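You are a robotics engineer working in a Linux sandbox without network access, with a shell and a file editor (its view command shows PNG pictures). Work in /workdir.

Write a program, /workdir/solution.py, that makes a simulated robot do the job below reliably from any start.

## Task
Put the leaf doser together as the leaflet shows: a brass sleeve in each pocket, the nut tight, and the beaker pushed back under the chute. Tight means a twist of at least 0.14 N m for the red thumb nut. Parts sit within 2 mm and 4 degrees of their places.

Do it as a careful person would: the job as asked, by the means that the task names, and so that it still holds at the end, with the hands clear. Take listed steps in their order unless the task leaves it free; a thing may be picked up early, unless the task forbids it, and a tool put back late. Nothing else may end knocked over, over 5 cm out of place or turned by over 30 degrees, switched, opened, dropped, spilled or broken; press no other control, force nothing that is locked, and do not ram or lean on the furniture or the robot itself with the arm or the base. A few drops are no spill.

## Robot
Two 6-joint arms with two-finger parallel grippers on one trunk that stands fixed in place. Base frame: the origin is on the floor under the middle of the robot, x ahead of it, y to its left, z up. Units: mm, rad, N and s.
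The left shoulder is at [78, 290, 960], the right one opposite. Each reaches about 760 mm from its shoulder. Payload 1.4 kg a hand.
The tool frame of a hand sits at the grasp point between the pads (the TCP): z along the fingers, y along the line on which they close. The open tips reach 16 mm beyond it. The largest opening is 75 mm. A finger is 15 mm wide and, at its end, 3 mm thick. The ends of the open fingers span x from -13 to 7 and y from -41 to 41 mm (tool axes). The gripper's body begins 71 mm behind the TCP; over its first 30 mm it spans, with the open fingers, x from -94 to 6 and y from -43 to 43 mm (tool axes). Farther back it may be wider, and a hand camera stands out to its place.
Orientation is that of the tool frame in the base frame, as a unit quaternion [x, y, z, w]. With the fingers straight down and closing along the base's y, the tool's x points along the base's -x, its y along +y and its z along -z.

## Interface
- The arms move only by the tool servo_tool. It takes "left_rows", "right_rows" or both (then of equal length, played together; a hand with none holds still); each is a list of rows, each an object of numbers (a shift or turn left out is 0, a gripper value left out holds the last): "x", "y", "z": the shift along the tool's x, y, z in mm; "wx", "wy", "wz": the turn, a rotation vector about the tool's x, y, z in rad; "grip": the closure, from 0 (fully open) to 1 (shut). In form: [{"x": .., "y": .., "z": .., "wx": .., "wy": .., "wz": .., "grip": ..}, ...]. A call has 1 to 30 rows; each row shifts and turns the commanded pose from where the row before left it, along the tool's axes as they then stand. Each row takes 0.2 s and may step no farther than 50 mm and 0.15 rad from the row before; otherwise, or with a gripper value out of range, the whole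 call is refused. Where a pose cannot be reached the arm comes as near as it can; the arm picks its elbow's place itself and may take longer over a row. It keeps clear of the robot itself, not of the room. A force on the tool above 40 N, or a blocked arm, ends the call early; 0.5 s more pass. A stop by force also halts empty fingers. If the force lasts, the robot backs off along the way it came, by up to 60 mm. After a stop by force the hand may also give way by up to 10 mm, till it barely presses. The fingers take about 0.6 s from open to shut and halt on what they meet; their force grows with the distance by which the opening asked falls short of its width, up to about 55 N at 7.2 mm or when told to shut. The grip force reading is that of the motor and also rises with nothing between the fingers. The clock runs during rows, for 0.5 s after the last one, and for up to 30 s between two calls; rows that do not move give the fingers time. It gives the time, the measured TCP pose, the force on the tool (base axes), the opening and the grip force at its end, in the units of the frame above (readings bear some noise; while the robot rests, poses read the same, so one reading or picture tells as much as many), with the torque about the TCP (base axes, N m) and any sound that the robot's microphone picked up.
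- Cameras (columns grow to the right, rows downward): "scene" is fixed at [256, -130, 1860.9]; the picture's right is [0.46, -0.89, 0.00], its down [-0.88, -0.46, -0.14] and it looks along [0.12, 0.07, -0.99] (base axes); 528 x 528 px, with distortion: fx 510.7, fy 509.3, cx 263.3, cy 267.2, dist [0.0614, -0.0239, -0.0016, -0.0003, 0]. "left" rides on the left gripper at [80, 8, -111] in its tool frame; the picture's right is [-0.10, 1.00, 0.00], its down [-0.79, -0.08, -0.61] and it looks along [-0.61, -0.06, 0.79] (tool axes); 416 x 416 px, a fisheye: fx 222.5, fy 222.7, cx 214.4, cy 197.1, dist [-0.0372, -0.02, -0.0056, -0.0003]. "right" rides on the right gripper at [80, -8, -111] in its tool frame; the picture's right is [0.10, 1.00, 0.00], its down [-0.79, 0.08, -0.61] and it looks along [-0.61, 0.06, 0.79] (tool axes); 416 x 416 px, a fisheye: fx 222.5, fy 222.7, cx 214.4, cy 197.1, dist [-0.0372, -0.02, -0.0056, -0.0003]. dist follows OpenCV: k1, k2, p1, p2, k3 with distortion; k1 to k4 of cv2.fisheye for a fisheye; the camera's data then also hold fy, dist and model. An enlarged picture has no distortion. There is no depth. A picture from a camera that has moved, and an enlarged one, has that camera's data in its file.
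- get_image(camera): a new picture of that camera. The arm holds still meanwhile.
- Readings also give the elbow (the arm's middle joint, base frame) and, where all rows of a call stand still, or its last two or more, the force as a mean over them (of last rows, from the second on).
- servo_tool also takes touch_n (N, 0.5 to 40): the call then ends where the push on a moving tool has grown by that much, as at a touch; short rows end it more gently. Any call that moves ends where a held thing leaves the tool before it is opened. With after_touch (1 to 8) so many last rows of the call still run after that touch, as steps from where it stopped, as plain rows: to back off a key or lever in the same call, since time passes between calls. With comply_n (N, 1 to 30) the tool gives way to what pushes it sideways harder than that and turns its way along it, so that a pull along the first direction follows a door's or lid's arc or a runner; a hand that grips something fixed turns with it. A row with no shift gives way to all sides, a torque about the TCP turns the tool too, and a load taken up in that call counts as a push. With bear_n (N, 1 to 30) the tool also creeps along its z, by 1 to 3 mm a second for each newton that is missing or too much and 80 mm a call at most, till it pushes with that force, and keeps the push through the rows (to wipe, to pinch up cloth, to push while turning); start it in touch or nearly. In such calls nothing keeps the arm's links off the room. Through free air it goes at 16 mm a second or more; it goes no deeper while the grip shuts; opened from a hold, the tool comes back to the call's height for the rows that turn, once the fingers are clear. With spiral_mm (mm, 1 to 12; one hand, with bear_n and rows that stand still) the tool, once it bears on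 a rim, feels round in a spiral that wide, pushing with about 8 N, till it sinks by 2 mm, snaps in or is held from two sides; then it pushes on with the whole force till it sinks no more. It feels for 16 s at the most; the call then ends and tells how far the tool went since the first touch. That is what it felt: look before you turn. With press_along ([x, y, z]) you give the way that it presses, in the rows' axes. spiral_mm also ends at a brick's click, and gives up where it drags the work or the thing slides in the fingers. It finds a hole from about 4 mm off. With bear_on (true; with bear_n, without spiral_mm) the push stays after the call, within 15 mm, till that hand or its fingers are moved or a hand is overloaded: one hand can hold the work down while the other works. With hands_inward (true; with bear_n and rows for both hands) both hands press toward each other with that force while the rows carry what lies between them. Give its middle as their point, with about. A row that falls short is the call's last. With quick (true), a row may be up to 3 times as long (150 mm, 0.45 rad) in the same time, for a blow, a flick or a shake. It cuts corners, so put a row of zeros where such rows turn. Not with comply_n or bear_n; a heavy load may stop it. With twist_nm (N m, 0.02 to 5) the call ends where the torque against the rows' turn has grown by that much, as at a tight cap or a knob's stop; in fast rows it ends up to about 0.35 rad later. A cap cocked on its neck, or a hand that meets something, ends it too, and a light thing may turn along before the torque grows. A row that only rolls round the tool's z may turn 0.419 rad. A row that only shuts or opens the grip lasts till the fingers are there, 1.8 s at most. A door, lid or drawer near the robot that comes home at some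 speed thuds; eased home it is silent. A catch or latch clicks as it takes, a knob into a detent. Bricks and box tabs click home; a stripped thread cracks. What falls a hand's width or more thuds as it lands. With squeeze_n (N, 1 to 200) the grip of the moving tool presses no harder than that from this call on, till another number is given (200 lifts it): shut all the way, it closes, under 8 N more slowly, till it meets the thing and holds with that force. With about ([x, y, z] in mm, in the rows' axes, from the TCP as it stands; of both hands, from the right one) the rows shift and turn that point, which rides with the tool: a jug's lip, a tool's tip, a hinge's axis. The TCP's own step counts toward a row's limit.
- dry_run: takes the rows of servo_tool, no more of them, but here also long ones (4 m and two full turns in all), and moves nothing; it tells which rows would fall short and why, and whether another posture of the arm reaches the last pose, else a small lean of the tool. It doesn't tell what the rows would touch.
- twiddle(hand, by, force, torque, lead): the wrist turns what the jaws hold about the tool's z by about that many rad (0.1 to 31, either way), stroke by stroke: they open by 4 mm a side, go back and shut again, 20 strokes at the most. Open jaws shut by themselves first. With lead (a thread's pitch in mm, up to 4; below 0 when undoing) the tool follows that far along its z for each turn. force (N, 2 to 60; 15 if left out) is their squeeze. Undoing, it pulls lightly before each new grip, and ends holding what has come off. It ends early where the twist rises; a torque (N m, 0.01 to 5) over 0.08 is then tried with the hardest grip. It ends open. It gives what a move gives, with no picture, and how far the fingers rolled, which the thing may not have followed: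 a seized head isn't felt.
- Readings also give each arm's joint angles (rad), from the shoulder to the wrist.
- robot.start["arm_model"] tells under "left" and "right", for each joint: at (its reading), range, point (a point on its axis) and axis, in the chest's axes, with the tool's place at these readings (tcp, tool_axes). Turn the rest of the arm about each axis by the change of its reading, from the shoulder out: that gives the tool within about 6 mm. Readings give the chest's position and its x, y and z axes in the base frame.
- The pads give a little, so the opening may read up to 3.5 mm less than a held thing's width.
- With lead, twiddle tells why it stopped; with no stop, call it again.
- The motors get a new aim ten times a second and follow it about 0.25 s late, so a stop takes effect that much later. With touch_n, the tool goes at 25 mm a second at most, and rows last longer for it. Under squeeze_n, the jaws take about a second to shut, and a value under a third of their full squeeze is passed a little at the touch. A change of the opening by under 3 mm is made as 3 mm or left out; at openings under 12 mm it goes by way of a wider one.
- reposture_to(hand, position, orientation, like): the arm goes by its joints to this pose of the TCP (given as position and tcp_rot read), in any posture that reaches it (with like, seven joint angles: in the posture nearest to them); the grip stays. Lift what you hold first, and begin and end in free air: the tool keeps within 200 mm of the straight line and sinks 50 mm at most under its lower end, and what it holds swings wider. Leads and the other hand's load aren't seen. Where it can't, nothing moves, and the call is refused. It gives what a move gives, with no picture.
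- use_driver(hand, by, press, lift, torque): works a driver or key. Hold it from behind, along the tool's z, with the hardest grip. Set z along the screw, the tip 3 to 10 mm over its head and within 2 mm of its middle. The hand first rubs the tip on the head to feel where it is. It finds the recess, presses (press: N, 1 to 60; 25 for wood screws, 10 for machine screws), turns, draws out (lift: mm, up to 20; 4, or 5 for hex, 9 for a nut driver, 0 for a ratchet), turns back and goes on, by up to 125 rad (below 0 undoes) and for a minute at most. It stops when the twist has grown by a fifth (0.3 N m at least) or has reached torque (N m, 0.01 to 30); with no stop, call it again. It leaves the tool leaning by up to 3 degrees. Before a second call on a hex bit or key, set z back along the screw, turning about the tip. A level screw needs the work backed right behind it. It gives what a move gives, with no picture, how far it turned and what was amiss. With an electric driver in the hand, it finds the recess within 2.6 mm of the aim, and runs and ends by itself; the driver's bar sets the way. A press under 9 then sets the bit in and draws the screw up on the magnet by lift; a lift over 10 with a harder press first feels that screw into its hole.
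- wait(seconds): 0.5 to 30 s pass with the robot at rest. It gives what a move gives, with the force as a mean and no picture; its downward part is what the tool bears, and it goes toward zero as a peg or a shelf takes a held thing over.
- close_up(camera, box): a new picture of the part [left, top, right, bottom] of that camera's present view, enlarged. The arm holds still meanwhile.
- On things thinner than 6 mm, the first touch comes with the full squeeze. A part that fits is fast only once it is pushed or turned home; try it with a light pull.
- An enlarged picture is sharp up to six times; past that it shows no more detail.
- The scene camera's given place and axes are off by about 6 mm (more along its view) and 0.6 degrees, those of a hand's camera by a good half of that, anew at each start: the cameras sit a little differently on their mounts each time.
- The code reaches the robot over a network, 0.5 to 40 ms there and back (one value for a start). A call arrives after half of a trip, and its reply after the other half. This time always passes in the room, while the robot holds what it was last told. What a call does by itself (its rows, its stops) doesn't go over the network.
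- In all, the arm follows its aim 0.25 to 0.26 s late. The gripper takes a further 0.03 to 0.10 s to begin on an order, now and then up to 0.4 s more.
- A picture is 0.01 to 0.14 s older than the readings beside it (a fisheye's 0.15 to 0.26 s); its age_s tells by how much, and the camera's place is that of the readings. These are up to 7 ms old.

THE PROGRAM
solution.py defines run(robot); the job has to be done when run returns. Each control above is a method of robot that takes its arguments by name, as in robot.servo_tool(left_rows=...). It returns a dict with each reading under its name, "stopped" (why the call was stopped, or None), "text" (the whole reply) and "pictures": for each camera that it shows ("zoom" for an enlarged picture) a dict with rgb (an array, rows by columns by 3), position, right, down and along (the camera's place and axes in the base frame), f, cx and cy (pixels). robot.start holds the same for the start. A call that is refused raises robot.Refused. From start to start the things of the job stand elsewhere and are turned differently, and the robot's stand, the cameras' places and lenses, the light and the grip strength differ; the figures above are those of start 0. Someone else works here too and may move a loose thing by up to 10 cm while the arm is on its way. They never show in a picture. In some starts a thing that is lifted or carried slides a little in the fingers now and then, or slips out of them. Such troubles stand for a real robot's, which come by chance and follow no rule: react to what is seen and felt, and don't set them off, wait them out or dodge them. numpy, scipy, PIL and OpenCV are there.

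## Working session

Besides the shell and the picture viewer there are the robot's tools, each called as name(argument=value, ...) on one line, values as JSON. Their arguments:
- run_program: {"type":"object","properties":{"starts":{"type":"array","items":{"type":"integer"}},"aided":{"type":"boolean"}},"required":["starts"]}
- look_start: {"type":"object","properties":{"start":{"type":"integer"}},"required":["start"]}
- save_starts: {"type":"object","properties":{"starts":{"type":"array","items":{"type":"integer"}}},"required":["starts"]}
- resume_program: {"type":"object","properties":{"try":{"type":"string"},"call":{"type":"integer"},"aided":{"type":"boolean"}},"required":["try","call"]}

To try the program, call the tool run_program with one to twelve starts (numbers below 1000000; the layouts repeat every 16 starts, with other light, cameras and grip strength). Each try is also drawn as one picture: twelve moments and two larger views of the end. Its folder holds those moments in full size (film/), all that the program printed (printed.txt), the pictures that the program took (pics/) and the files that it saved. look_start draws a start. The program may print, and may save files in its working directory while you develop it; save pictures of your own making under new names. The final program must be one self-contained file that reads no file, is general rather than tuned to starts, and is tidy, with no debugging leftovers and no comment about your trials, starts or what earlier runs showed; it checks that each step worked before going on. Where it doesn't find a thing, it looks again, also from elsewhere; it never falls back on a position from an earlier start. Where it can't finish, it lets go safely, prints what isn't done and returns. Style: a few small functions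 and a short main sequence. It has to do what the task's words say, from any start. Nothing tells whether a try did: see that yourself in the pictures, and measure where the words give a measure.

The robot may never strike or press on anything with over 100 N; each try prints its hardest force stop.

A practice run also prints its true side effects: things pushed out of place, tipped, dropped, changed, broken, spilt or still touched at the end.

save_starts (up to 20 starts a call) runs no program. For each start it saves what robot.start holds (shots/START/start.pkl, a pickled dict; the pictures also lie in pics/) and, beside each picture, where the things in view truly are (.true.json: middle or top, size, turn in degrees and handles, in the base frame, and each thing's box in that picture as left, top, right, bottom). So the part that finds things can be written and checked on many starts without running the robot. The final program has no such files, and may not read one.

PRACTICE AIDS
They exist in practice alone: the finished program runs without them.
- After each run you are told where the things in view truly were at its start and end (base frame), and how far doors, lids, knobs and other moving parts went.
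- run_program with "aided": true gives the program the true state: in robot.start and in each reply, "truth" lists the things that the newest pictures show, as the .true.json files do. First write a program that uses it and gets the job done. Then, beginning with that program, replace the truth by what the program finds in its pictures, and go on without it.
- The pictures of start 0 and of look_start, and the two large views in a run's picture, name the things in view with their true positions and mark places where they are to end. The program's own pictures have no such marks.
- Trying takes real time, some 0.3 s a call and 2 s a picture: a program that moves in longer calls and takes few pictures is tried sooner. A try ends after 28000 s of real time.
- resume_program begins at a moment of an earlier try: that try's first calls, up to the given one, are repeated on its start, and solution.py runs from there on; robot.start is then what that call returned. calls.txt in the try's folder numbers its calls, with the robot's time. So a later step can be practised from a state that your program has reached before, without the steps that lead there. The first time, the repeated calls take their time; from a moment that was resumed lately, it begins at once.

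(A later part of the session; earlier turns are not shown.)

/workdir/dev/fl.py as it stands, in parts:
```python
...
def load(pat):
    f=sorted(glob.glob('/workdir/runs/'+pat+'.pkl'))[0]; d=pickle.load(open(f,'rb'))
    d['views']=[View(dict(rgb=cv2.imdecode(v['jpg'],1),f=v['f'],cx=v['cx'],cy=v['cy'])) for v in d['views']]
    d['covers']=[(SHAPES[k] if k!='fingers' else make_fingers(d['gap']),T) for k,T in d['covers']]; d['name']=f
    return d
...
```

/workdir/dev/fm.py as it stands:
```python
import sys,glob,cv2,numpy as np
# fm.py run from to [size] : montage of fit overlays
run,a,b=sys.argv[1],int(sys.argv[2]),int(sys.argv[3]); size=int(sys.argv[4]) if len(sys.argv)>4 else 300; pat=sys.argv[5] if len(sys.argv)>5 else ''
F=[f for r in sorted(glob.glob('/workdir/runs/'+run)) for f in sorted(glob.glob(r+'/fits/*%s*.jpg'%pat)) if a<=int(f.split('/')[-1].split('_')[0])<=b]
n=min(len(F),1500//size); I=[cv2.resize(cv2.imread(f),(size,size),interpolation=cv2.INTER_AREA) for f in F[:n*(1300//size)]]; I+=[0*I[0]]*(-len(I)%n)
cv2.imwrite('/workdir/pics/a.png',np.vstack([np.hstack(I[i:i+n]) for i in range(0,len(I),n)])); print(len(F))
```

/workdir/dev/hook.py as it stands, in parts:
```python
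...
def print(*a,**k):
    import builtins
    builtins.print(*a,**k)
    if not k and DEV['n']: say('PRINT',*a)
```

```bash
cd /workdir; ls runs/030_start55; cat runs/030_start55/printed.txt | tail; cat runs/030_start55/log.txt | cut -c1-200; tail -3 runs/030_start55/calls.txt | cut -c1-200; for s in 58 53; do echo == $s; grep -v ' fit ' runs/030_start$s/log.txt | grep -v ' app ' | grep -v 'HIGH\|HOVER\|END\|DOWN' | cut -c1-220 | tail -32; done
```

```text
calls.txt
film
film.png
fits
log.txt
pics
printed.txt
solution.py
start.pkl
state0.pkl
  0 ===== find the bench 0 1
  2   fit l fingers 0.67 [-1.   2.2  4.3  0.1  0.1 -0. ] sd [2.5 2.5 2.5 0.3 0.3 0.3] -> [0.2 0.1 0.3 0.2 0.3 0.3]
  5   fit r fingers 0.66 [-0.5  2.1 -1.3 -0.   0.2  0.1] sd [2.5 2.5 2.5 0.3 0.3 0.3] -> [0.2 0.1 0.3 0.2 0.3 0.2]
20 14.3 s close_up
21 14.3 s close_up
22 14.4 s close_up
== 58
287 update 3s nut [ 754. -368.  745.] tilt 90 az 8 -> nut [ 751. -364.  743.] tilt 91 az 8 0.50 missing []
287 PRINT no way to grip the nut
290 update 1s nut [ 751. -364.  743.] tilt 91 az 8 -> nut [ 751. -368.  745.] tilt 90 az 9 0.36 missing []
290 PRINT no way to grip the nut
293 update 8s nut [ 751. -368.  745.] tilt 90 az 9 -> nut [ 751. -372.  745.] tilt 90 az 5 0.50 missing []
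293 PRINT no way to grip the nut
296 update 7s nut [ 751. -372.  745.] tilt 90 az 5 ->  missing ['nut']
311 update 4s None -> nut [ 754. -368.  745.] tilt 90 az 8 0.52 missing []
313 update 0s nut [ 754. -368.  745.] tilt 90 az 8 ->  missing ['nut']
316 update 2s None ->  missing ['nut']
321 update 0s None ->  missing ['nut']
324 update 0s None ->  missing ['nut']
327 update 0s None ->  missing ['nut']
331 update 12s None ->  missing ['nut']
336 update 0s None ->  missing ['nut']
340 update 3s None -> nut [ 721. -376.  753.] tilt 93 az 7 0.50 missing []
342 update 3s nut [ 721. -376.  753.] tilt 93 az 7 -> nut [ 753. -369.  744.] tilt 90 az 6 0.39 missing []
342 PRINT no way to grip the nut
345 update 10s nut [ 753. -369.  744.] tilt 90 az 6 -> nut [ 751. -366.  743.] tilt 91 az 8 0.53 missing []
345 PRINT no way to grip the nut
348 update 0s nut [ 751. -366.  743.] tilt 91 az 8 ->  missing ['nut']
364 update 4s None -> nut [ 754. -368.  745.] tilt 90 az 8 0.52 missing []
366 update 3s nut [ 754. -368.  745.] tilt 90 az 8 -> nut [ 762. -358.  736.] tilt 89 az 5 0.59 missing []
366 PRINT no way to grip the nut
369 update 7s nut [ 762. -358.  736.] tilt 89 az 5 ->  missing ['nut']
385 update 4s None -> nut [ 754. -368.  745.] tilt 90 az 8 0.52 missing []
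387 update 4s nut [ 754. -368.  745.] tilt 90 az 8 -> nut [ 757. -361.  741.] tilt 90 az 9 0.58 missing []
387 PRINT no way to grip the nut
390 update 4s nut [ 757. -361.  741.] tilt 90 az 9 -> nut [ 763. -361.  739.] tilt 91 az -173 0.58 missing []
390 PRINT no way to grip the nut
393 update 4s nut [ 763. -361.  739.] tilt 91 az -173 -> nut [ 764. -363.  740.] tilt 91 az -173 0.53 missing []
393 PRINT no way to grip the nut
== 53
116 PROBE [ 1.1 -0.5 22.2]
120 ===== put the sleeve in place 5 118
122 update 3s sleeve [566. 322. 745.] tilt 0 az 161 -> sleeve [562. 321. 742.] tilt 0 az -176 0.45 missing []
122 plan sleeve left pitch 50 gap 51.8 stage False 2s
129 taken 28.9 [ 2.9 -0.   0.2  0.2  0.1 -0.1]
137 PROBE [ 1.8 -0.6 24.4]
141 ===== put the sleeve in place 6 127
143 update 3s sleeve [407.  77. 745.] tilt 89 az -2 -> sleeve [402.  74. 744.] tilt 92 az 176 0.64 missing []
143 plan sleeve right pitch 30 gap 51.8 stage False 1s
154 taken 28.3 [-1.3  0.   2.   0.1  0.4  0.2]
162 PROBE [-0.5  0.2 18.2]
165 ===== put the sleeve in place 7 138
170 update 2s sleeve [716. 270. 745.] tilt 90 az 6 -> sleeve [710. 267. 739.] tilt 91 az 5 0.54 missing []
170 PRINT no way to grip the sleeve
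173 update 3s sleeve [710. 267. 739.] tilt 91 az 5 -> sleeve [713. 266. 739.] tilt 90 az 5 0.63 missing []
173 PRINT no way to grip the sleeve
176 update 2s sleeve [713. 266. 739.] tilt 90 az 5 -> sleeve [713. 267. 740.] tilt 91 az 4 0.47 missing []
176 PRINT no way to grip the sleeve
179 update 2s sleeve [713. 267. 740.] tilt 91 az 4 -> sleeve [712. 268. 738.] tilt 90 az 5 0.49 missing []
179 PRINT no way to grip the sleeve
182 update 2s sleeve [712. 268. 738.] tilt 90 az 5 -> sleeve [713. 268. 741.] tilt 91 az 4 0.50 missing []
182 PRINT no way to grip the sleeve
185 update 2s sleeve [713. 268. 741.] tilt 91 az 4 -> sleeve [712. 267. 740.] tilt 91 az 6 0.49 missing []
185 PRINT no way to grip the sleeve
188 update 2s sleeve [712. 267. 740.] tilt 91 az 6 -> sleeve [713. 268. 740.] tilt 91 az 6 0.49 missing []
188 PRINT no way to grip the sleeve
191 update 2s sleeve [713. 268. 740.] tilt 91 az 6 -> sleeve [716. 269. 740.] tilt 92 az 4 0.52 missing []
191 PRINT no way to grip the sleeve
194 update 2s sleeve [716. 269. 740.] tilt 92 az 4 -> sleeve [712. 271. 737.] tilt 92 az 5 0.52 missing []
194 PRINT no way to grip the sleeve
197 update 2s sleeve [712. 271. 737.] tilt 92 az 5 -> sleeve [712. 269. 738.] tilt 92 az 5 0.47 missing []
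197 PRINT no way to grip the sleeve
```

```bash
cd /workdir; free -m; cat /sys/fs/cgroup/memory.max /sys/fs/cgroup/memory.peak /sys/fs/cgroup/memory.events 2>/dev/null; ls -la --time-style=full-iso runs/030_start55 runs/030_start55/pics | awk '{print $5,$7,$9}' | tail -50 | cut -c1-60 | paste - - -; cat runs/030_start55/calls.txt | tr '\n' ';' | cut -c1-600; for s in 58 53 49 57 50 55 60 59; do stat -c '%y %n' runs/030_start$s/start.pkl runs/030_start$s/log.txt | cut -c12-19,36-; done | paste - -; du -sh runs; df -h /workdir | tail -1
```

```text
               total        used        free      shared  buff/cache   available
Mem:            3987         365        2988          13         866        3621
Swap:              0           0           0
83437 16:00:27.931811225 solution.py	1879697 16:00:29.129401033 start.pkl	1906315 16:00:29.131125770 state0.pkl
  	  	  
4096 16:00:53.218104036 .	4096 16:01:43.891967878 ..	274 00:00:00.000000000 000_left.json
206207 00:00:00.000000000 000_left.png	274 00:00:00.000000000 000_right.json	233585 00:00:00.000000000 000_right.png
277 00:00:00.000000000 000_scene.json	398202 00:00:00.000000000 000_scene.png	197 00:00:00.000000000 002_zoom.json
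174980 00:00:00.000000000 002_zoom.png	198 00:00:00.000000000 006_zoom.json	202979 00:00:00.000000000 006_zoom.png
197 00:00:00.000000000 009_zoom.json	418404 00:00:00.000000000 009_zoom.png	197 00:00:00.000000000 010_zoom.json
418396 00:00:00.000000000 010_zoom.png	198 00:00:00.000000000 011_zoom.json	314586 00:00:00.000000000 011_zoom.png
198 00:00:00.000000000 012_zoom.json	333237 00:00:00.000000000 012_zoom.png	198 00:00:00.000000000 013_zoom.json
304477 00:00:00.000000000 013_zoom.png	198 00:00:00.000000000 014_zoom.json	345421 00:00:00.000000000 014_zoom.png
198 00:00:00.000000000 015_zoom.json	317695 00:00:00.000000000 015_zoom.png	199 00:00:00.000000000 016_zoom.json
415021 00:00:00.000000000 016_zoom.png	199 00:00:00.000000000 017_zoom.json	352000 00:00:00.000000000 017_zoom.png
199 00:00:00.000000000 018_zoom.json	312676 00:00:00.000000000 018_zoom.png	200 00:00:00.000000000 019_zoom.json
287358 00:00:00.000000000 019_zoom.png	199 00:00:00.000000000 020_zoom.json	293209 00:00:00.000000000 020_zoom.png
199 00:00:00.000000000 021_zoom.json	277905 00:00:00.000000000 021_zoom.png	200 00:00:00.000000000 022_zoom.json
282961 00:00:00.000000000 022_zoom.png	199 00:00:00.000000000 023_zoom.json	279864 00:00:00.000000000 023_zoom.png
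199 00:00:00.000000000 024_zoom.json	270482 00:00:00.000000000 024_zoom.png	
1 2.2 s servo_tool;2 2.2 s close_up;3 6.5 s servo_tool;4 9.2 s servo_tool;5 9.2 s close_up;6 13.5 s servo_tool;7 13.5 s close_up;8 13.9 s close_up;9 13.9 s close_up;10 14.0 s close_up;11 14.0 s close_up;12 14.1 s close_up;13 14.1 s close_up;14 14.1 s close_up;15 14.1 s close_up;16 14.2 s close_up;17 14.2 s close_up;18 14.2 s close_up;19 14.3 s close_up;20 14.3 s close_up;21 14.3 s close_up;22 14.4 s close_up;
16:00:30 runs/030_start58/start.pkl	16:21:21 runs/030_start58/log.txt
16:00:29 runs/030_start53/start.pkl	16:12:50 runs/030_start53/log.txt
16:00:57 runs/030_start49/start.pkl	16:37:34 runs/030_start49/log.txt
16:00:28 runs/030_start57/start.pkl	16:28:50 runs/030_start57/log.txt
16:00:58 runs/030_start50/start.pkl	17:35:48 runs/030_start50/log.txt
16:00:29 runs/030_start55/start.pkl	16:00:36 runs/030_start55/log.txt
16:00:56 runs/030_start60/start.pkl	16:33:48 runs/030_start60/log.txt
16:00:55 runs/030_start59/start.pkl	16:27:57 runs/030_start59/log.txt
3.6G	runs
/dev/vda        252G  5.0G   77G   7% /
```

```bash
cd /workdir; grep -v ' fit ' runs/030_start50/log.txt | grep -A75 'put the hopper' | grep -v ' app ' | cut -c1-200 | head -48; grep NUT runs/030_start50/log.txt | tail -6; for s in 49 57 60 59; do echo $s; grep NUT runs/030_start$s/log.txt | tail -2 | cut -c1-150; done
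```

```text
374 ===== put the hopper in place 11 178
379 update 8s hopper [ 533. -321.  763.] tilt 70 az -94 ->  missing ['hopper']
393 update 16s None -> hopper [ 533. -321.  763.] tilt 70 az -94 0.49 missing []
395 update 12s hopper [ 533. -321.  763.] tilt 70 az -94 -> hopper [ 531. -326.  759.] tilt 70 az -93 0.52 missing []
395 plan hopper right pitch 54 gap 25.0 stage False 1s
401 taken 4.3 [-1.5 -0.6  0.2 -0.8  0.4  1.1]
405 HIGH [-4.3 -0.  21.7]
407 HOVER [-2.9 -2.  21. ]
409 PROBE [ 0.9  2.  11.8]
410 DOWN [-0.7  0.8 -0.3] [3.8, 3.2, 0.1]
412 PRINT the arm fell short
417 update 13s hopper [511.  95. 964.] tilt 1 az -139 ->  missing ['hopper']
430 update 16s None ->  missing ['hopper']
432 update 12s None -> hopper [ 325. -105.  797.] tilt 176 az 30 0.39 missing []
434 update 18s hopper [ 325. -105.  797.] tilt 176 az 30 ->  missing ['hopper']
438 update 14s None ->  missing ['hopper']
442 update 15s None ->  missing ['hopper']
445 update 9s None ->  missing ['hopper']
449 update 10s None ->  missing ['hopper']
453 update 22s None ->  missing ['hopper']
456 update 9s None ->  missing ['hopper']
459 update 11s None ->  missing ['hopper']
472 update 18s None ->  missing ['hopper']
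474 update 24s None -> hopper [ 351. -268.  773.] tilt 70 az 151 0.50 missing []
476 update 6s hopper [ 351. -268.  773.] tilt 70 az 151 ->  missing ['hopper']
480 update 18s None ->  missing ['hopper']
483 update 10s None ->  missing ['hopper']
486 update 6s None ->  missing ['hopper']
490 update 19s None ->  missing ['hopper']
494 update 7s None ->  missing ['hopper']
498 update 9s None ->  missing ['hopper']
502 update 9s None ->  missing ['hopper']
515 update 13s None ->  missing ['hopper']
515 PRINT the hopper is nowhere to be seen
527 update 11s None ->  missing ['hopper']
529 update 6s None ->  missing ['hopper']
532 update 7s None ->  missing ['hopper']
535 update 11s None ->  missing ['hopper']
538 update 7s None ->  missing ['hopper']
541 update 9s None ->  missing ['hopper']
544 update 19s None ->  missing ['hopper']
548 update 15s None ->  missing ['hopper']
552 update 9s None ->  missing ['hopper']
565 update 19s None ->  missing ['hopper']
568 update 13s None -> hopper [323. -79. 799.] tilt 173 az -64 0.39 missing []
570 update 4s hopper [323. -79. 799.] tilt 173 az -64 ->  missing ['hopper']
574 update 5s None ->  missing ['hopper']
578 update 6s None ->  missing ['hopper']
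348 NUT 26 0.76 0.06 [] [-0.4  0.4 24. ]
353 NUT 27 0.64 0.07 [] [-1.   1.  24.4]
358 NUT 28 0.58 0.07 [] [-0.2  1.  25.5]
363 NUT 29 0.35 0.05 [] [-0.2  0.1 25. ]
368 NUT 30 0.30 0.05 [0.29] [-0.5  1.1 23.8]
373 NUT 31 0.29 0.05 [0.29, 0.29] [-1.2  0.3 23. ]
49
446 NUT 33 0.11 0.05 [0.19, 0.22, 0.56, 0.25] [-0.7 -0.6 23.2]
451 NUT 34 0.18 0.05 [0.19, 0.22, 0.56, 0.25, 0.51] [-1.2 -0.7 22.9]
57
369 NUT 31 0.13 0.0 [0.01, 0.18, 0.58] [ 0.   0.  23.9]
374 NUT 32 0.17 0.0 [0.01, 0.18, 0.58, 0.49] [-0.4 -0.2 23.2]
60
420 NUT 31 0.06 0.07 [0.09, 0.29] [-0.4  0.8 21.9]
425 NUT 32 0.10 0.07 [0.09, 0.29, 0.43] [-0.4 -1.2 21.9]
59
383 NUT 31 0.11 0.03 [0.22, 0.27] [-0.5  0.6 22. ]
388 NUT 32 0.08 0.03 [0.22, 0.27, 0.31] [ 0.7  0.9 22.4]
```

```bash
cd /workdir; cat > dev/tx.py <<'E'
import pickle,sys,numpy as np
np.set_printoptions(precision=2,suppress=True,linewidth=200)
L=pickle.load(open('/workdir/runs/'+sys.argv[1]+'/log.pkl','rb'))
for n,name,kw,r in L:
    if int(sys.argv[2])<=n<=int(sys.argv[3]):
        side='left' if 'left_rows' in kw or 'left' in (kw.get('hand'),kw.get('camera')) else 'right'
        rows=kw.get(side+'_rows',[])
        print(n,name,side[0],len(rows),[x.get('grip') for x in rows[:1]],r.get(side+'_position'),'F',r.get(side+'_contact_force'),'gap',r.get(side+'_finger_gap'),'q',r.get(side+'_joint angles'),[l[:170] for l in r.get('text','').split('\n') if 'reach' in l or 'stopped' in l or 'sound' in l or 'hear' in l])
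E
python3 dev/tx.py 030_start50 406 415; echo; grep -v ' fit ' runs/030_start60/log.txt | grep -v ' app ' | grep -B6 -A12 'STOP' | cut -c1-200 | head -60
```

```text
406 servo_tool r 18 [None] [478.5, 104.2, 1024.9] F [4.1, 2.9, 0.0] gap 4.3 q [0.74, 0.625, 0.0, 1.04, 0.592, 1.452, -0.066] []
407 close_up r 0 [] None F None gap None q None []
408 servo_tool r 17 [None] [481.5, 107.3, 1015.1] F [4.6, 4.2, 1.1] gap 4.3 q [0.738, 0.621, 0.0, 1.098, 0.518, 1.447, -0.066] []
409 close_up r 0 [] None F None gap None q None []
410 servo_tool r 8 [None] [481.3, 106.9, 1003.8] F [3.8, 3.2, 0.1] gap 4.3 q [0.738, 0.613, 0.0, 1.159, 0.463, 1.447, -0.066] []
411 servo_tool r 3 [0.729] [481.1, 105.5, 1001.9] F [-0.2, 1.1, 0.3] gap 20.2 q [0.737, 0.614, 0.0, 1.157, 0.471, 1.449, -0.068] ["right hand out of reach, approached as far as the arm can: row 1 (row 1: the arm can't take that pose from this posture; short by 0.0 mm and 0.052 rad)"]
412 reposture_to r 0 [] [481.0, 105.8, 1008.6] F [-2.2, -4.5, -2.5] gap 20.2 q [0.738, 0.618, 0.0, 1.127, 0.499, 1.45, -0.068] []
413 servo_tool r 9 [None] [481.6, 105.7, 1033.2] F [-3.0, -3.3, -1.6] gap 20.2 q [0.737, 0.646, 0.0, 0.974, 0.632, 1.45, -0.07] []
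414 servo_tool r 30 [None] [46.1, -457.2, 1028.3] F [1.0, -1.6, 2.1] gap 20.2 q [-1.679, -0.485, 0.0, 1.981, 1.379, 1.552, -0.003] []
415 servo_tool r 4 [None] [27.6, -448.4, 1026.0] F [0.8, -0.8, 0.1] gap 20.2 q [-1.796, -0.497, 0.0, 1.995, 1.389, 1.56, -0.003] []

149 PROBE [ 0.5 -1.7 21.6]
150 DOWN [ 1.5 -2.1 18.5] [-1.4, 0.5, 3.1]
153 END [ 0.6 -0.3  0.1 -0.1 -0.5  0. ]
153 ===== put the sleeve in place 5 174
155 update 2s sleeve [537. 347. 754.] tilt 0 az -41 -> sleeve [535. 348. 755.] tilt 0 az -178 0.54 missing []
155 plan sleeve left pitch 40 gap 51.8 stage False 2s
162 STOP stopped in row 7 (left hand): the held thing left the tool; the commanded pose is now the measured one
162 PRINT stopped in row 7 (left hand): the held thing left the tool; the commanded pose is now the measured one
166 update 2s sleeve [539. 347. 755.] tilt 0 az 0 -> sleeve [538. 348. 754.] tilt 0 az -1 0.41 missing []
166 plan sleeve left pitch 40 gap 51.8 stage False 2s
173 taken 28.2 [ 1.2 -0.1 -0.4  0.1  0.2 -0.4]
177 HIGH [ 1.   0.7 41.2]
179 HOVER [-0.5 -0.4 35.2]
181 PROBE [ 0.8  0.2 21.6]
182 DOWN [ 1.5 -0.3 16.8] [-1.3, -0.5, 1.7]
185 END [ 0.6 -0.3  0.2 -0.1 -0.1 -0. ]
185 ===== put the sleeve in place 6 187
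187 update 2s sleeve [613. 337. 755.] tilt 0 az -49 -> sleeve [614. 338. 752.] tilt 0 az 172 0.53 missing []
187 plan sleeve left pitch 40 gap 51.8 stage False 1s
```

```bash
cd /workdir; python3 dev/tx.py 030_start60 160 163 | cut -c1-150; grep -v ' fit ' runs/030_start58/log.txt | grep -v ' app ' | grep -B4 -A8 'STOP' | cut -c1-160; echo; grep -v ' fit ' runs/030_start60/log.txt | grep -A40 'put the hopper' | grep -v ' app ' | cut -c1-160 | head -34; grep taken runs/030_*/log.txt | awk '{gsub(/[\[\]]/," "); if ($4*$4+$6*$6>12 || $8*$8>16) print}' | cut -c6-
```

```text
160 servo_tool l 18 [None] [532.3, 355.1, 772.8] F [0.3, -1.3, 2.2] gap 51.8 q [-0.101, 0.653, 0.0, 1.998, -0.239, 1.625, 0.033] []
161 servo_tool l 3 [1.0] [532.4, 355.1, 772.8] F [-1.1, -0.1, 2.5] gap 28.2 q [-0.099, 0.654, 0.0, 1.998, -0.239, 1.625, 0.031] []
162 servo_tool l 10 [None] [533.1, 355.0, 808.8] F [1.0, 0.3, -0.4] gap 0.0 q [-0.099, 0.557, 0.0, 1.977, -0.126, 1.627, 0.031] ['stopped in row 7 (le
163 servo_tool l 9 [None] [532.5, 354.2, 839.6] F [0.2, 1.1, -2.1] gap 0.0 q [-0.098, 0.482, 0.0, 1.948, -0.019, 1.628, 0.031] []
149 ===== put the sleeve in place 6 125
151 update 2s sleeve [574. 162. 755.] tilt 0 az -103 -> sleeve [577. 160. 754.] tilt 0 az -77 0.54 missing []
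151 plan sleeve left pitch 50 gap 51.8 stage sleeve [493. 345. 745.] tilt 0 az 0 10s
159 taken 28.4 [ 2.1  0.   1.7  0.2 -0.4 -0. ]
160 STOP stopped in row 8 (left hand): the held thing left the tool; the commanded pose is now the measured one
160 PRINT stopped in row 8 (left hand): the held thing left the tool; the commanded pose is now the measured one
164 update 2s sleeve [498. 341. 745.] tilt 0 az 0 -> sleeve [524. 327. 744.] tilt 89 az 88 0.47 missing []
164 plan sleeve left pitch 60 gap 51.8 stage False 1s
172 taken 28.3 [-1.2 -0.1  0.4 -0.2  2.4 -0.2]
176 HIGH [ 0.7  5.  31.9]
178 HOVER [-1.5  3.3 32.7]
180 PROBE [ 15.6 -17.1  34.9]
180 PRINT out of reach

426 ===== put the hopper in place 11 247
431 update 7s hopper [ 598. -384.  762.] tilt 70 az -84 -> hopper [ 601. -384.  761.] tilt 71 az -82 0.56 missing []
431 plan hopper right pitch 54 gap 25.0 stage False 0s
438 PRINT the hopper is not in the fingers
442 update 9s hopper [ 623. -421.  788.] tilt 0 az 0 -> hopper [ 623. -385.  761.] tilt 70 az -94 0.60 missing []
442 plan hopper right pitch 54 gap 25.0 stage False 0s
450 taken 4.0 [-3.3 -1.   0.2 -0.8  2.2  0.6]
454 HIGH [-3.5 -3.1 24.2]
456 HOVER [-2.6 -1.4 18.6]
458 PROBE [ 0.8  0.6 11.8]
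459 DOWN [-1.2  1.1 -2.5] [4.1, 2.6, -0.1]
461 PRINT the arm fell short
467 update 17s hopper [558.  32. 964.] tilt 1 az -145 -> hopper [563.  31. 952.] tilt 1 az -104 0.57 missing []
467 plan hopper left pitch 54 gap 25.0 stage False 1s
475 taken 4.5 [-0.7 -0.6  1.9 -0.5  1.1 -0.4]
479 HIGH [ 3.6 -4.2 32.9]
481 HOVER [ 5.3 -0.4 24.5]
483 PROBE [11.4 -3.3 15.2]
486 PROBE [ 2.8 -1.3  5.6]
487 DOWN [ 3.  -1.1  0.8] [2.3, -2.4, -0.3]
490 END [ 2.6 -0.3 -1.7  0.7  0.7  0. ]
490 ===== put the lid in place 12 297
494 update 1s lid [ 388. -297.  753.] tilt 16 az -179 -> lid [ 383. -293.  753.] tilt 15 az 179 0.79 missing []
494 plan lid left pitch 55 gap 40 stage False 1s
030_start49/log.txt: 46 taken 34.2  -1.6 -0.   1.   0.4 -0.4 -0.2 
030_start49/log.txt: 68 taken 22.7   0.2 -0.   0.9 -0.  -0.4 -0.1 
030_start49/log.txt: 88 taken 28.4   0.7 -0.1  0.8 -0.3  0.2  0.4 
030_start49/log.txt:463 taken 4.0   3.3 -2.  -6.4  2.   2.5  1.2 
030_start50/log.txt: 44 taken 34.6   0.6 -0.2  1.  -0.3  0.8  0.1 
030_start50/log.txt: 65 taken 23.0   0.6 -0.   0.2 -0.1  0.4  0.3 
030_start50/log.txt: 85 taken 28.4   1.9  0.  -0.1  0.5  0.2 -0.2 
030_start53/log.txt: 47 taken 34.3   1.4 -0.1  0.9 -1.1  0.8  1.4 
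030_start53/log.txt: 67 taken 22.9  -0.7 -0.   1.8 -0.1  0.  -0.1 
030_start53/log.txt: 88 taken 28.3   2.5  0.3 -0.7 -0.2  0.2  0.2 
030_start53/log.txt:108 taken 28.6   4.9 -0.   0.4 -0.   0.  -0.2 
030_start57/log.txt: 46 taken 34.7   1.3  0.1  1.7 -1.6 -0.8  1.8 
030_start57/log.txt: 71 taken 22.8   0.6  0.   0.6  0.  -0.4  0.1 
030_start57/log.txt: 91 taken 28.5  -0.1 -0.   1.2 -0.2 -0.2  0.3 
030_start57/log.txt:407 taken 16.3  -0.2  0.2 -4.5  0.3  0.1 -0.5 
030_start58/log.txt: 52 taken 34.9  0.6 0.  0.5 0.1 0.1 0.1 
030_start58/log.txt: 75 taken 22.9   0.5 -0.1  1.3 -0.4 -0.4 -0.3 
030_start58/log.txt: 97 taken 28.3   1.9 -0.1  0.3  0.  -0.3  0.  
030_start58/log.txt:117 taken 28.6   2.9  0.   2.2 -0.2 -0.8 -0.1 
030_start59/log.txt: 45 taken 33.9   1.3 -0.2  0.1 -1.9 -0.2  1.6 
030_start59/log.txt: 65 taken 23.0   0.3  0.1  1.3  0.  -0.2  0.3 
030_start59/log.txt: 85 taken 28.9  -0.1 -0.1  0.8  0.1 -0.3  0.  
030_start59/log.txt:402 taken 29.2   4.1 -0.3  1.7 -0.1 -1.3 -0.1 
030_start59/log.txt:417 taken 3.9  -3.5  0.8 -1.9  0.3  0.6 -0.  
030_start60/log.txt: 45 taken 38.2   2.8 -0.2  1.3 -0.1  0.7  0.2 
030_start60/log.txt: 75 taken 34.8   1.2 -0.3 -0.1 -0.5  0.   0.  
030_start60/log.txt: 95 taken 23.2  -0.1 -0.   1.1  0.2 -0.   0.2 
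030_start60/log.txt:195 taken 28.5   3.6 -0.1  1.3  0.2  0.3 -0.1 
```

```bash
cd /workdir; awk '$1>=172 && $1<=200' runs/030_start58/log.txt | cut -c1-170 | head -40; python3 dev/fm.py 030_start58 176 182 400
```

```text
172   fit l held sleeve 0.63 [ 0.  -0.  -0.7 -0.1 -2.   0. ] sd [3.1 1.  2.5 1.7 4.6 1.7] -> [0.4 0.1 0.2 0.4 0.9 1.7]
172 taken 28.3 [-1.2 -0.1  0.4 -0.2  2.4 -0.2]
174   app [ 1.7 -1.2 -8.9] q [  0.2  18.5  -0.7 -16.6  -0.5  -0.9] F [4.3, -3.6, 1.6]
176   fit l held sleeve 0.38 [-6.6  3.9 -2.4  3.7  5.  -0.2] sd [ 9.4  3.   7.5  5.2 13.8  5.2] -> [1.5 0.3 0.6 1.  3.  5.2]
176   fit l stand 0.60 [-1.6 -0.7  1.   0.   0.1 -0.1] sd [4.5 4.3 4.3 0.6 0.8 0.7] -> [0.5 0.4 0.2 0.2 0.2 0.3]
176   fit l wheel 0.51 [-0.2  0.8 -0.2 -0.1  0.  -0.5] sd [0.4 0.4 0.3 0.3 0.2 2.9] -> [0.2 0.2 0.1 0.1 0.1 0.3]
176 HIGH [ 0.7  5.  31.9]
177   app [-0.7  2.5 -5.2] q [ 1.2  4.5 -0.9 13.8  4.4  1.6] F [0.3, -0.5, 0.9]
178   fit l held sleeve 0.36 [-3.4  0.8 -0.7  1.4  3.6 -0.2] sd [ 9.8  3.3  7.6  5.2 13.7  5.2] -> [1.5 0.3 0.5 1.  2.5 5. ]
178   fit l wheel 0.46 [-0.5 -0.3 -1.2 -0.   0.1  0.2] sd [0.8 0.8 1.3 0.3 0.3 2.9] -> [0.4 0.3 0.1 0.1 0.1 0.4]
178 HOVER [-1.5  3.3 32.7]
179   app [ 2.1 -0.7  9.7] q [ 0.9 -9.3 -7.3 -1.6 -0.6  2.2] F [-1.5, 0.0, 1.3]
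180   fit l held sleeve 0.67 [ 28.1  -3.5   5.   -4.  -28.9   2.9] sd [ 9.9  3.3  7.6  5.2 13.7  5.2] -> [0.9 0.3 0.3 0.5 0.5 5. ]
180   fit l wheel 0.46 [-0.1 -0.2 -0.7 -0.1  0.   0.5] sd [0.8 0.8 1.1 0.3 0.3 2.9] -> [0.5 0.4 0.1 0.1 0.1 0.8]
180 PROBE [ 15.6 -17.1  34.9]
180 PRINT out of reach
183   app [-0.2  0.4  1.8] q [ 0.7 -6.7  2.8  1.1 -0.3  2.8] F [0.5, 0.5, 0.8]
184   app [2.2 0.5 3.5] q [ 0.7 -7.8 -2.1  0.7 -0.3  0.8] F [0.1, 0.7, 2.5]
184 SET [ 2.6  0.5 -0.4]
188 update 1s sleeve [493. 345. 745.] tilt 0 az 0 -> sleeve [492. 344. 744.] tilt 0 az -71 0.45 missing []
188 plan sleeve left pitch 60 gap 51.8 stage False 1s
190   fit l sleeve 0.64 [ 4.2  3.9  2.3  0.5 -0.2  0. ] sd [5.6 6.3 3.8 0.8 0.7 6.9] -> [0.4 0.1 0.1 0.3 0.2 6.9]
191   app [-0.3  1.4 -1.4] q [ 3.   4.8 -1.  -2.2  1.2  0.1] F [-0.9, -0.6, 2.6]
194   fit l held sleeve 0.57 [-0.9  0.1  0.7  0.1  0.4  0. ] sd [3.  1.  2.5 1.7 4.6 1.7] -> [0.5 0.1 0.2 0.4 1.  1.7]
194 taken 28.8 [ 2.  -0.1  1.  -0.1 -0.3 -0.3]
196   app [ 0.2  2.4 -6.4] q [  3.8  13.7 -14.2  19.3  -2.5  -2.1] F [1.3, -0.5, 1.6]
198   fit l held sleeve 0.68 [ 0.3 -0.1 -0.1  0.2  0.1 -0. ] sd [3.  0.9 2.5 1.7 4.6 1.7] -> [0.9 0.2 0.3 0.8 1.8 1.7]
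198   fit l stand 0.62 [-2.3  3.  -2.8  0.4  0.5 -0. ] sd [3.8 3.9 4.1 0.6 0.6 0.6] -> [0.3 0.3 0.3 0.1 0.1 0.3]
198   fit l wheel 0.48 [ 0.1 -0.   0.1 -0.1  0.  -0. ] sd [0.4 0.4 0.4 0.2 0.2 2.9] -> [0.2 0.2 0.1 0.1 0.1 0.3]
198 HIGH [ 1.3  0.6 40.4]
199   app [-1.8  0.7 -4. ] q [ 0.1  2.3  1.8  9.4 -2.3 -2.1] F [-1.4, 1.2, -0.8]
200   fit l held sleeve 0.62 [ 0.1  0.1  0.1 -0.  -0.3  0. ] sd [3.  0.9 2.5 1.7 4.6 1.7] -> [1.  0.2 0.3 0.8 1.7 1.7]
200   fit l wheel 0.44 [ 0.4 -0.5  0.1  0.  -0.1  0.2] sd [0.7 0.6 1.  0.2 0.2 2.9] -> [0.3 0.3 0.1 0.1 0.1 0.4]
200 HOVER [-1.5  1.2 32.8]
7
```

View /workdir/pics/a.png

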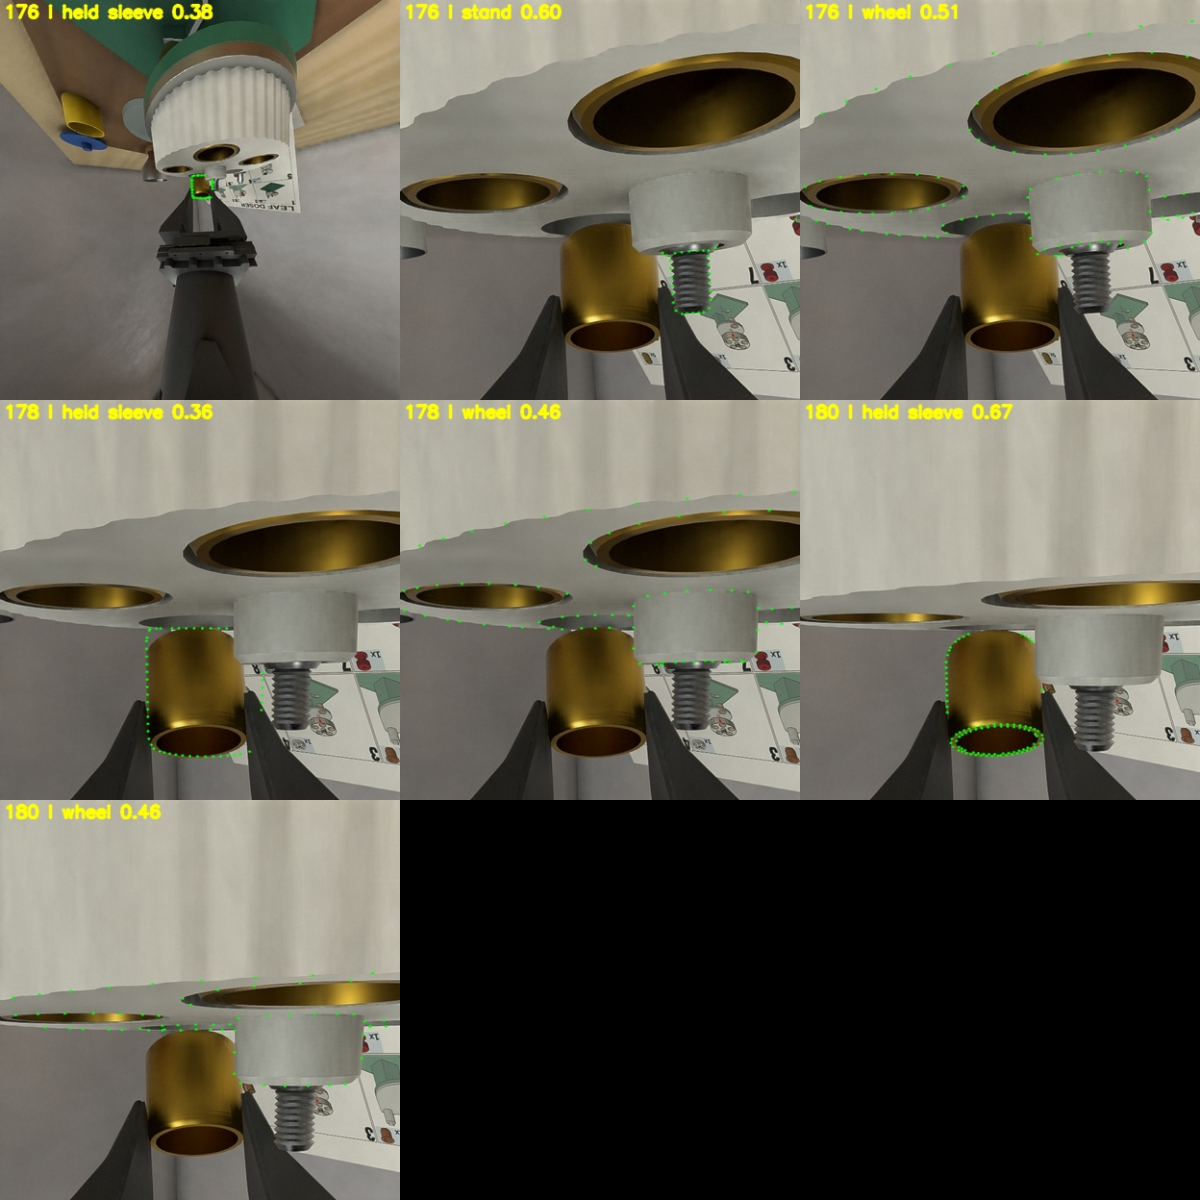

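```bash
cd /workdir; awk '$1>=431 && $1<=490' runs/030_start60/log.txt | grep 'fit\|PRO\|HOV\|HIGH' | cut -c1-130; python3 dev/fm.py 030_start60 475 486 300; python3 dev/tx.py 030_start60 459 461 | cut -c1-330
```

```text
433   fit r hopper 0.63 [ 0.1 -1.5  0.9  0.3 -0.1 -0.2] sd [8.  6.  6.3 3.6 6.3 3.6] -> [0.5 0.3 0.2 0.2 0.2 3.1]
438   fit r held hopper 0.58 [ 33.2   0.8 -11.6  -0.1 -14.1   1.7] sd [27.1  9.9  8.3  5.2 13.8  5.2] -> [0.8 0.6 0.5 0.4 0.3 4.7]
444   fit r hopper 0.60 [ 0.1 -1.6  2.9  0.2  0.2 -0. ] sd [9.  5.  5.9 3.  6.6 3.7] -> [0.5 0.3 0.2 0.2 0.2 3.1]
450   fit r held hopper 0.60 [ 1.9 -0.5 -2.3 -0.7 -2.2 -0.6] sd [9.  3.3 2.8 1.7 4.6 1.7] -> [0.6 0.4 0.3 0.3 0.4 1.6]
454   fit r held hopper 0.60 [-2.1 -0.5  1.2 -0.6  1.  -0.2] sd [9.2 3.4 2.8 1.7 4.6 1.7] -> [0.4 0.3 0.3 0.2 0.3 1.6]
454   fit r stand 0.00 [ 0.   2.8  0.8  0.3 -0.1  0.1] sd [7.2 6.  4.7 0.7 0.9 0.9] -> [1.8 2.  2.7 0.4 0.2 0.8]
454   fit r cover 0.55 [-1.2  1.4  3.7  0.7  0.1 -0.1] sd [5.1 4.5 4.7 0.7 1.  0.9] -> [0.2 0.2 0.3 0.2 0.2 0.3]
454 HIGH [-3.5 -3.1 24.2]
456   fit r held hopper 0.62 [ 2.2  0.1 -1.1  0.2 -1.   0.1] sd [9.1 3.4 2.7 1.7 4.6 1.7] -> [0.6 0.5 0.3 0.3 0.4 1.6]
456   fit r cover 0.59 [-0.8 -0.5 -1.2 -0.1  0.2 -0.1] sd [1.  0.8 1.1 0.3 0.3 0.5] -> [0.5 0.3 0.5 0.3 0.3 0.4]
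456 HOVER [-2.6 -1.4 18.6]
458   fit r held hopper 0.62 [ 0.6 -0.3  0.2 -0.1 -0.2  0.1] sd [9.2 3.4 2.8 1.7 4.6 1.7] -> [0.6 0.5 0.3 0.3 0.4 1.6]
458   fit r cover 0.53 [ 1.1  0.2  1.1  0.1 -0.2  0. ] sd [1.  0.8 1.1 0.3 0.3 0.5] -> [0.6 0.3 0.5 0.3 0.3 0.4]
458 PROBE [ 0.8  0.6 11.8]
469   fit l hopper 0.46 [ 0.7  3.4  0.3 -0.3 -0.2 -0.5] sd [5.4 5.3 4.4 0.6 0.8 6.9] -> [0.6 0.3 0.2 0.2 0.2 6.7]
475   fit l held hopper 0.43 [-1.2 -0.5 -1.1 -0.6 -0.4 -0.5] sd [9.  3.3 2.8 1.7 4.6 1.7] -> [0.4 0.3 0.3 0.3 0.4 1.6]
479   fit l held hopper 0.47 [-0.3  0.2 -0.1 -0.  -0.  -0.1] sd [9.  3.3 2.8 1.7 4.6 1.7] -> [0.6 0.4 0.4 0.3 0.5 1.6]
479   fit l stand 0.15 [ 6.7  6.1  1.   0.4 -0.7  0. ] sd [4.1 3.6 2.5 0.4 0.5 0.6] -> [1.  0.7 1.4 0.3 0.2 0.4]
479   fit l cover 0.45 [ 4.1  6.5  1.9  0.2 -0.6 -0.3] sd [3.1 2.9 2.5 0.4 0.5 0.7] -> [0.3 0.2 0.3 0.2 0.2 0.4]
479 HIGH [ 3.6 -4.2 32.9]
481   fit l held hopper 0.50 [ 0.1 -0.1  0.1 -0.2 -0.2 -0.1] sd [9.  3.3 2.8 1.7 4.6 1.7] -> [0.7 0.5 0.4 0.4 0.6 1.6]
481   fit l cover 0.58 [-0.8 -0.4 -0.1 -0.1  0.1 -0.2] sd [0.9 0.8 0.9 0.3 0.3 0.5] -> [0.3 0.3 0.4 0.3 0.2 0.4]
481 HOVER [ 5.3 -0.4 24.5]
483   fit l held hopper 0.48 [ 9.4  0.8 -0.5  0.3 -4.9 -0. ] sd [9.  3.3 2.8 1.7 4.6 1.7] -> [0.7 0.6 0.4 0.4 0.4 1.6]
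483   fit l cover 0.57 [ 0.2  0.7 -0.5  0.   0.  -0.1] sd [0.9 0.8 1.  0.3 0.3 0.5] -> [0.3 0.3 0.3 0.3 0.2 0.4]
483 PROBE [11.4 -3.3 15.2]
486   fit l held hopper 0.47 [ 0.7 -0.1  0.1 -0.1 -0.3 -0. ] sd [9.1 3.3 2.8 1.7 4.6 1.7] -> [0.6 0.5 0.2 0.3 0.3 1.6]
486   fit l cover 0.55 [ 0.8  0.5  0.3  0.  -0.1 -0. ] sd [1.5 1.1 1.5 0.3 0.4 0.5] -> [0.4 0.3 0.4 0.2 0.2 0.3]
486 PROBE [ 2.8 -1.3  5.6]
490   fit l cover 0.57 [-0.8 -2.   0.4 -0.3  0.1 -0.3] sd [1.5 1.2 1.5 0.3 0.3 0.3] -> [0.2 0.3 0.5 0.2 0.2 0.3]
490   fit l hopper 0.48 [ 2.7 -0.4 -1.8  0.7  0.7 -0. ] sd [2.7 2.7 5.  1.7 1.7 1.7] -> [1.3 1.  0.5 0.6 0.6 1.7]
10
459 servo_tool r 8 [None] [529.3, 54.2, 1001.6] F [4.1, 2.6, -0.1] gap 4.0 q [0.583, 0.688, 0.0, 1.021, 0.585, 1.304, -0.14] []
460 servo_tool r 3 [0.733] [529.6, 53.9, 1001.0] F [0.5, -0.6, 0.4] gap 20.0 q [0.581, 0.689, 0.0, 1.018, 0.588, 1.307, -0.14] ["right hand out of reach, approached as far as the arm can: row 1 (row 1: the arm can't take that pose from this posture; short by 0.0 mm and 0.052 rad)"]
461 reposture_to r 0 [] [530.2, 53.3, 1007.2] F [-2.9, -1.6, -1.1] gap 20.0 q [0.581, 0.693, 0.0, 0.99, 0.611, 1.306, -0.14] []
```

View /workdir/pics/a.png

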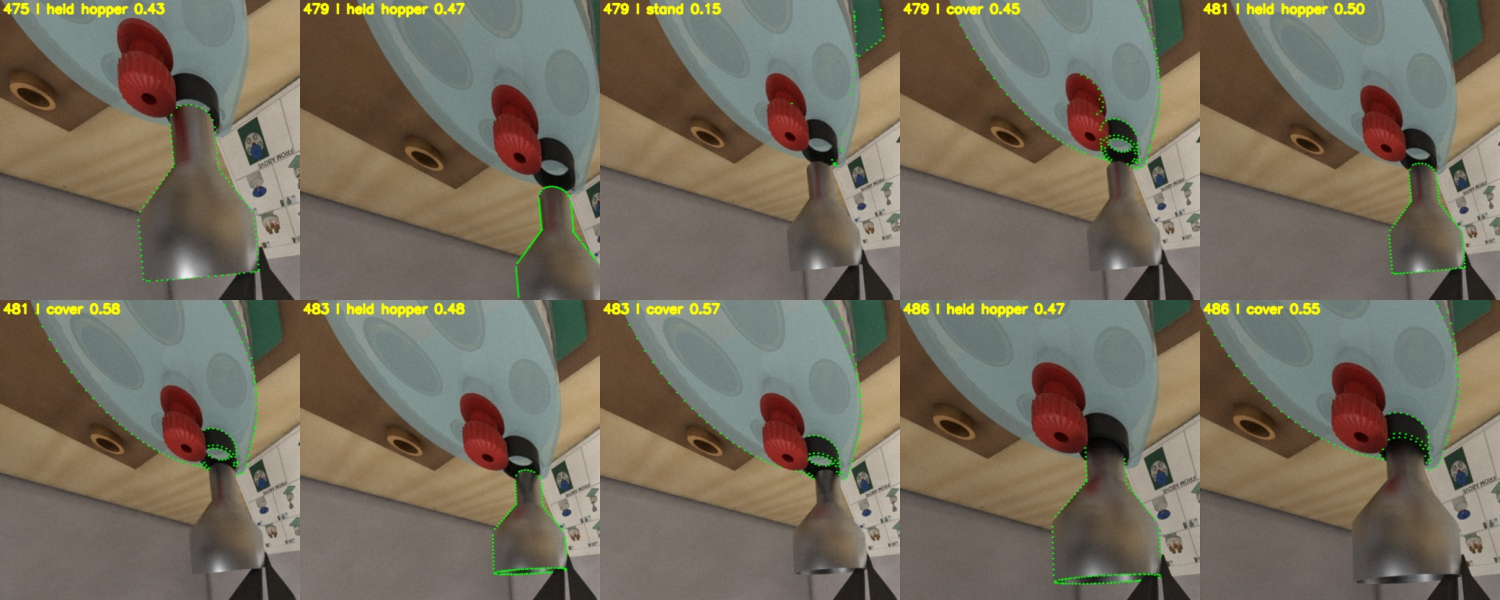

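```bash
cd /workdir; grep -A400 'push the beaker' runs/030_start49/log.txt | grep -v ' fit ' | cut -c1-150 | awk 'NR<24 || NR>48'; for s in 57 60 59; do echo $s;  grep -A400 'push the beaker' runs/030_start$s/log.txt | grep -v ' fit ' | grep -v ' app ' | cut -c1-150; done
```

```text
494 ===== push the beaker back 13 341
496 update 1s beaker [ 333. -188.  757.] tilt 20 az -178 -> beaker [ 324. -187.  749.] tilt 18 az -177 0.59 missing []
496 plan beaker right pitch 40 gap 65.0 stage False 1s
499   app [-0.5 -1.6 -0.2] q [-6.  -0.5 -2.  10.8  1.3 -4.1] F [0.1, 0.1, 1.9]
502 taken 41.4 [ 1.5 -3.   0.2 -0.4  0.7  1.2]
504   app [ 0.3  1.9 -3. ] q [  2.6   8.6   1.6 -15.9  -1.8  -0.6] F [-1.7, 0.0, 1.8]
506 HIGH [-5.   5.8 20.9]
507   app [ 4.4  3.4 12.4] q [  5.3 -24.2   1.4 -12.  -25.9   2.3] F [-3.5, -1.7, 7.0]
508 HOVER [ 5.4  4.6 28.5]
509   app [ 4.2  5.9 23.2] q [ 14.8 -48.    1.2  -0.3 -45.6  10. ] F [-6.8, -3.7, 11.1]
510 PROBE [ 5.   5.8 22.8]
511   app [ 1.   3.5 10.4] q [  8.  -20.9  -2.4   2.9 -16.    2.4] F [-3.5, -2.5, 6.8]
512   app [ 2.7  5.2 22. ] q [ 15.  -44.7  -4.8  15.2 -42.   12.4] F [-10.8, -5.8, 13.3]
513 PROBE [ 3.3  6.  21.9]
514   app [-0.4  3.3  8.9] q [  6.3 -20.3  -0.3   4.6  -4.6   1.3] F [-6.4, -3.2, 8.5]
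515   app [ 4.7  7.4 24.9] q [ 18.5 -46.4  -7.8   6.9 -54.1  11.4] F [-10.4, -5.0, 14.0]
516 PROBE [ 5.5  6.2 24.1]
517   app [ 2.6  3.9 12.7] q [  6.1 -25.3  -2.6  -0.6 -16.5  -0.6] F [-5.2, -2.6, 11.0]
518   app [ 5.  6. 26.] q [ 17.1 -52.   -0.4   2.  -57.5  11.4] F [-11.4, -5.7, 16.3]
519 PROBE [ 6.8  6.6 25.9]
520   app [ 3.5  4.5 11.5] q [  7.  -21.9   0.4 -11.7 -23.1   7.1] F [-6.5, -1.2, 11.3]
521   app [ 4.   5.6 21.9] q [ 15.  -38.2 -15.3  22.5 -47.2  12.1] F [-12.4, -6.1, 16.9]
522 PROBE [ 3.4  5.9 21.5]
551 update 2s beaker [ 378. -402.  751.] tilt 0 az 0 -> beaker [ 385. -408.  744.] tilt 0 az 141 0.60 missing []
551 plan beaker right pitch 50 gap 65.0 stage False 1s
554   app [-2.7 -0.1 -0.2] q [ 1.2 -2.8  6.7  1.2 -4.1  2.2] F [-0.6, 0.8, 1.7]
555   app [-1.6 -0.4 -0.7] q [ 1.2  2.2  3.7 -2.8 -6.1  2.2] F [0.5, 0.1, 0.4]
558 taken 41.0 [ 1.4 -2.9  2.2  0.2 -0.5  0.3]
560   app [ 0.3  0.5 37.9] q [  34.3  -75.9  -23.    76.5 -107.2  -11.7] F [-15.6, -6.3, 20.2]
562 HIGH [ 4.6 -1.  66.5]
563   app [-0.5 -3.  -6. ] q [-5.3 10.1  7.1 -8.2  5.9  7.6] F [-0.8, 0.4, 1.8]
564 HOVER [-2.1 -4.   6.6]
565   app [1.7 0.9 0.9] q [-2.2  1.1 -6.5  2.7 -1.7 10.4] F [-1.9, -1.6, 3.4]
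566 PROBE [ 1.7  0.9 -0.1]
569 END [ 3.9  0.5 -0.4 -0.5  0.3  0. ]
569 push 1 21 0.43115142458682926
572   app [-0.6 -0.2 -2.2] q [ 2.6  8.4 -1.4 -5.3 -6.8  5.9] F [-1.0, -1.9, 1.9]
573 pushed [-12.8  -4.3  -8.3] [-12.6, -4.9, 5.0]
575 END [-2.8  1.  -0.8 -0.2 -0.1 -0. ]
577 END [ 1.   2.6 -1.4  0.7 -0.3 -0. ]
579 END [ 0.7  2.7 -1.1  0.3 -0.1 -0. ]
581 END [ 1.   1.   0.1  0.5 -0.7 -0. ]
584 PRINT DONE
57
445 ===== push the beaker back 13 211
447 update 3s beaker [ 396. -237.  765.] tilt 13 az -84 -> beaker [ 400. -260.  762.] tilt 1 az 104 0.70 missing []
447 plan beaker right pitch 50 gap 65.0 stage False 1s
454 taken 41.2 [ 1.4  0.2 -1.3  0.6  1.8 -0.1]
458 HIGH [-1.6  1.6 14.5]
460 HOVER [0.7 2.4 9.6]
462 PROBE [ 1.7  1.6 -0.6]
465 END [ 4.6  1.7 -0.9  0.1 -0.4 -0. ]
465 push 1 21 0.342855650190097
469 pushed [-3.9 -3.3 -7. ] [-6.8, -1.8, 2.9]
471 END [-4.2 -1.5 -0.6 -0.1  0.2  0. ]
473 END [ 0.4 -0.4  0.3  0.2 -0.7  0. ]
476 PRINT DONE
60
527 ===== push the beaker back 13 309
531 update 3s beaker [ 404. -157.  762.] tilt 1 az 112 -> beaker [ 402. -155.  761.] tilt 1 az -55 0.67 missing []
531 plan beaker right pitch 50 gap 65.0 stage False 1s
537 taken 41.8 [ 1.8 -0.1  0.9 -0.   0.2  0.3]
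541 HIGH [-1.2 -1.5 16.6]
543 HOVER [-1.2 -1.3 12.4]
545 PROBE [-0.   0.1 -0.5]
548 END [ 1.  -0.5 -0.7 -0.5  0.2  0. ]
548 push 0 21 0.35227291385308757
555 pushed [-2.1 -1.2 -2.5] [-4.3, 0.8, 2.6]
557 END [-2.7 -1.2 -0.7  0.4  0.2  0. ]
559 END [ 1.3 -1.8 -0.4 -0.8 -0.6 -0. ]
562 END [ 0.4 -0.7  1.6 -0.4 -1.1  0. ]
565 PRINT DONE
59
451 ===== push the beaker back 13 239
453 update 2s beaker [ 406. -149.  761.] tilt 0 az 98 -> beaker [ 405. -151.  760.] tilt 0 az -50 0.58 missing []
453 plan beaker right pitch 50 gap 65.0 stage False 1s
459 taken 41.7 [ 2.6 -0.   0.9 -0.1  1.1  0.1]
463 HIGH [ 0.1  1.1 15.7]
465 HOVER [-0.4 -0.7 13.3]
467 PROBE [1.5 1.3 0. ]
470 END [ 3.9  0.4 -0.5 -0.3  0.4 -0. ]
470 push 0 21 0.34776341613937156
477 pushed [-0.3  1.7 -4. ] [-4.5, 1.8, 2.5]
479 END [-1.8  0.1 -0.9  0.2  0.1  0. ]
482 PRINT DONE
```

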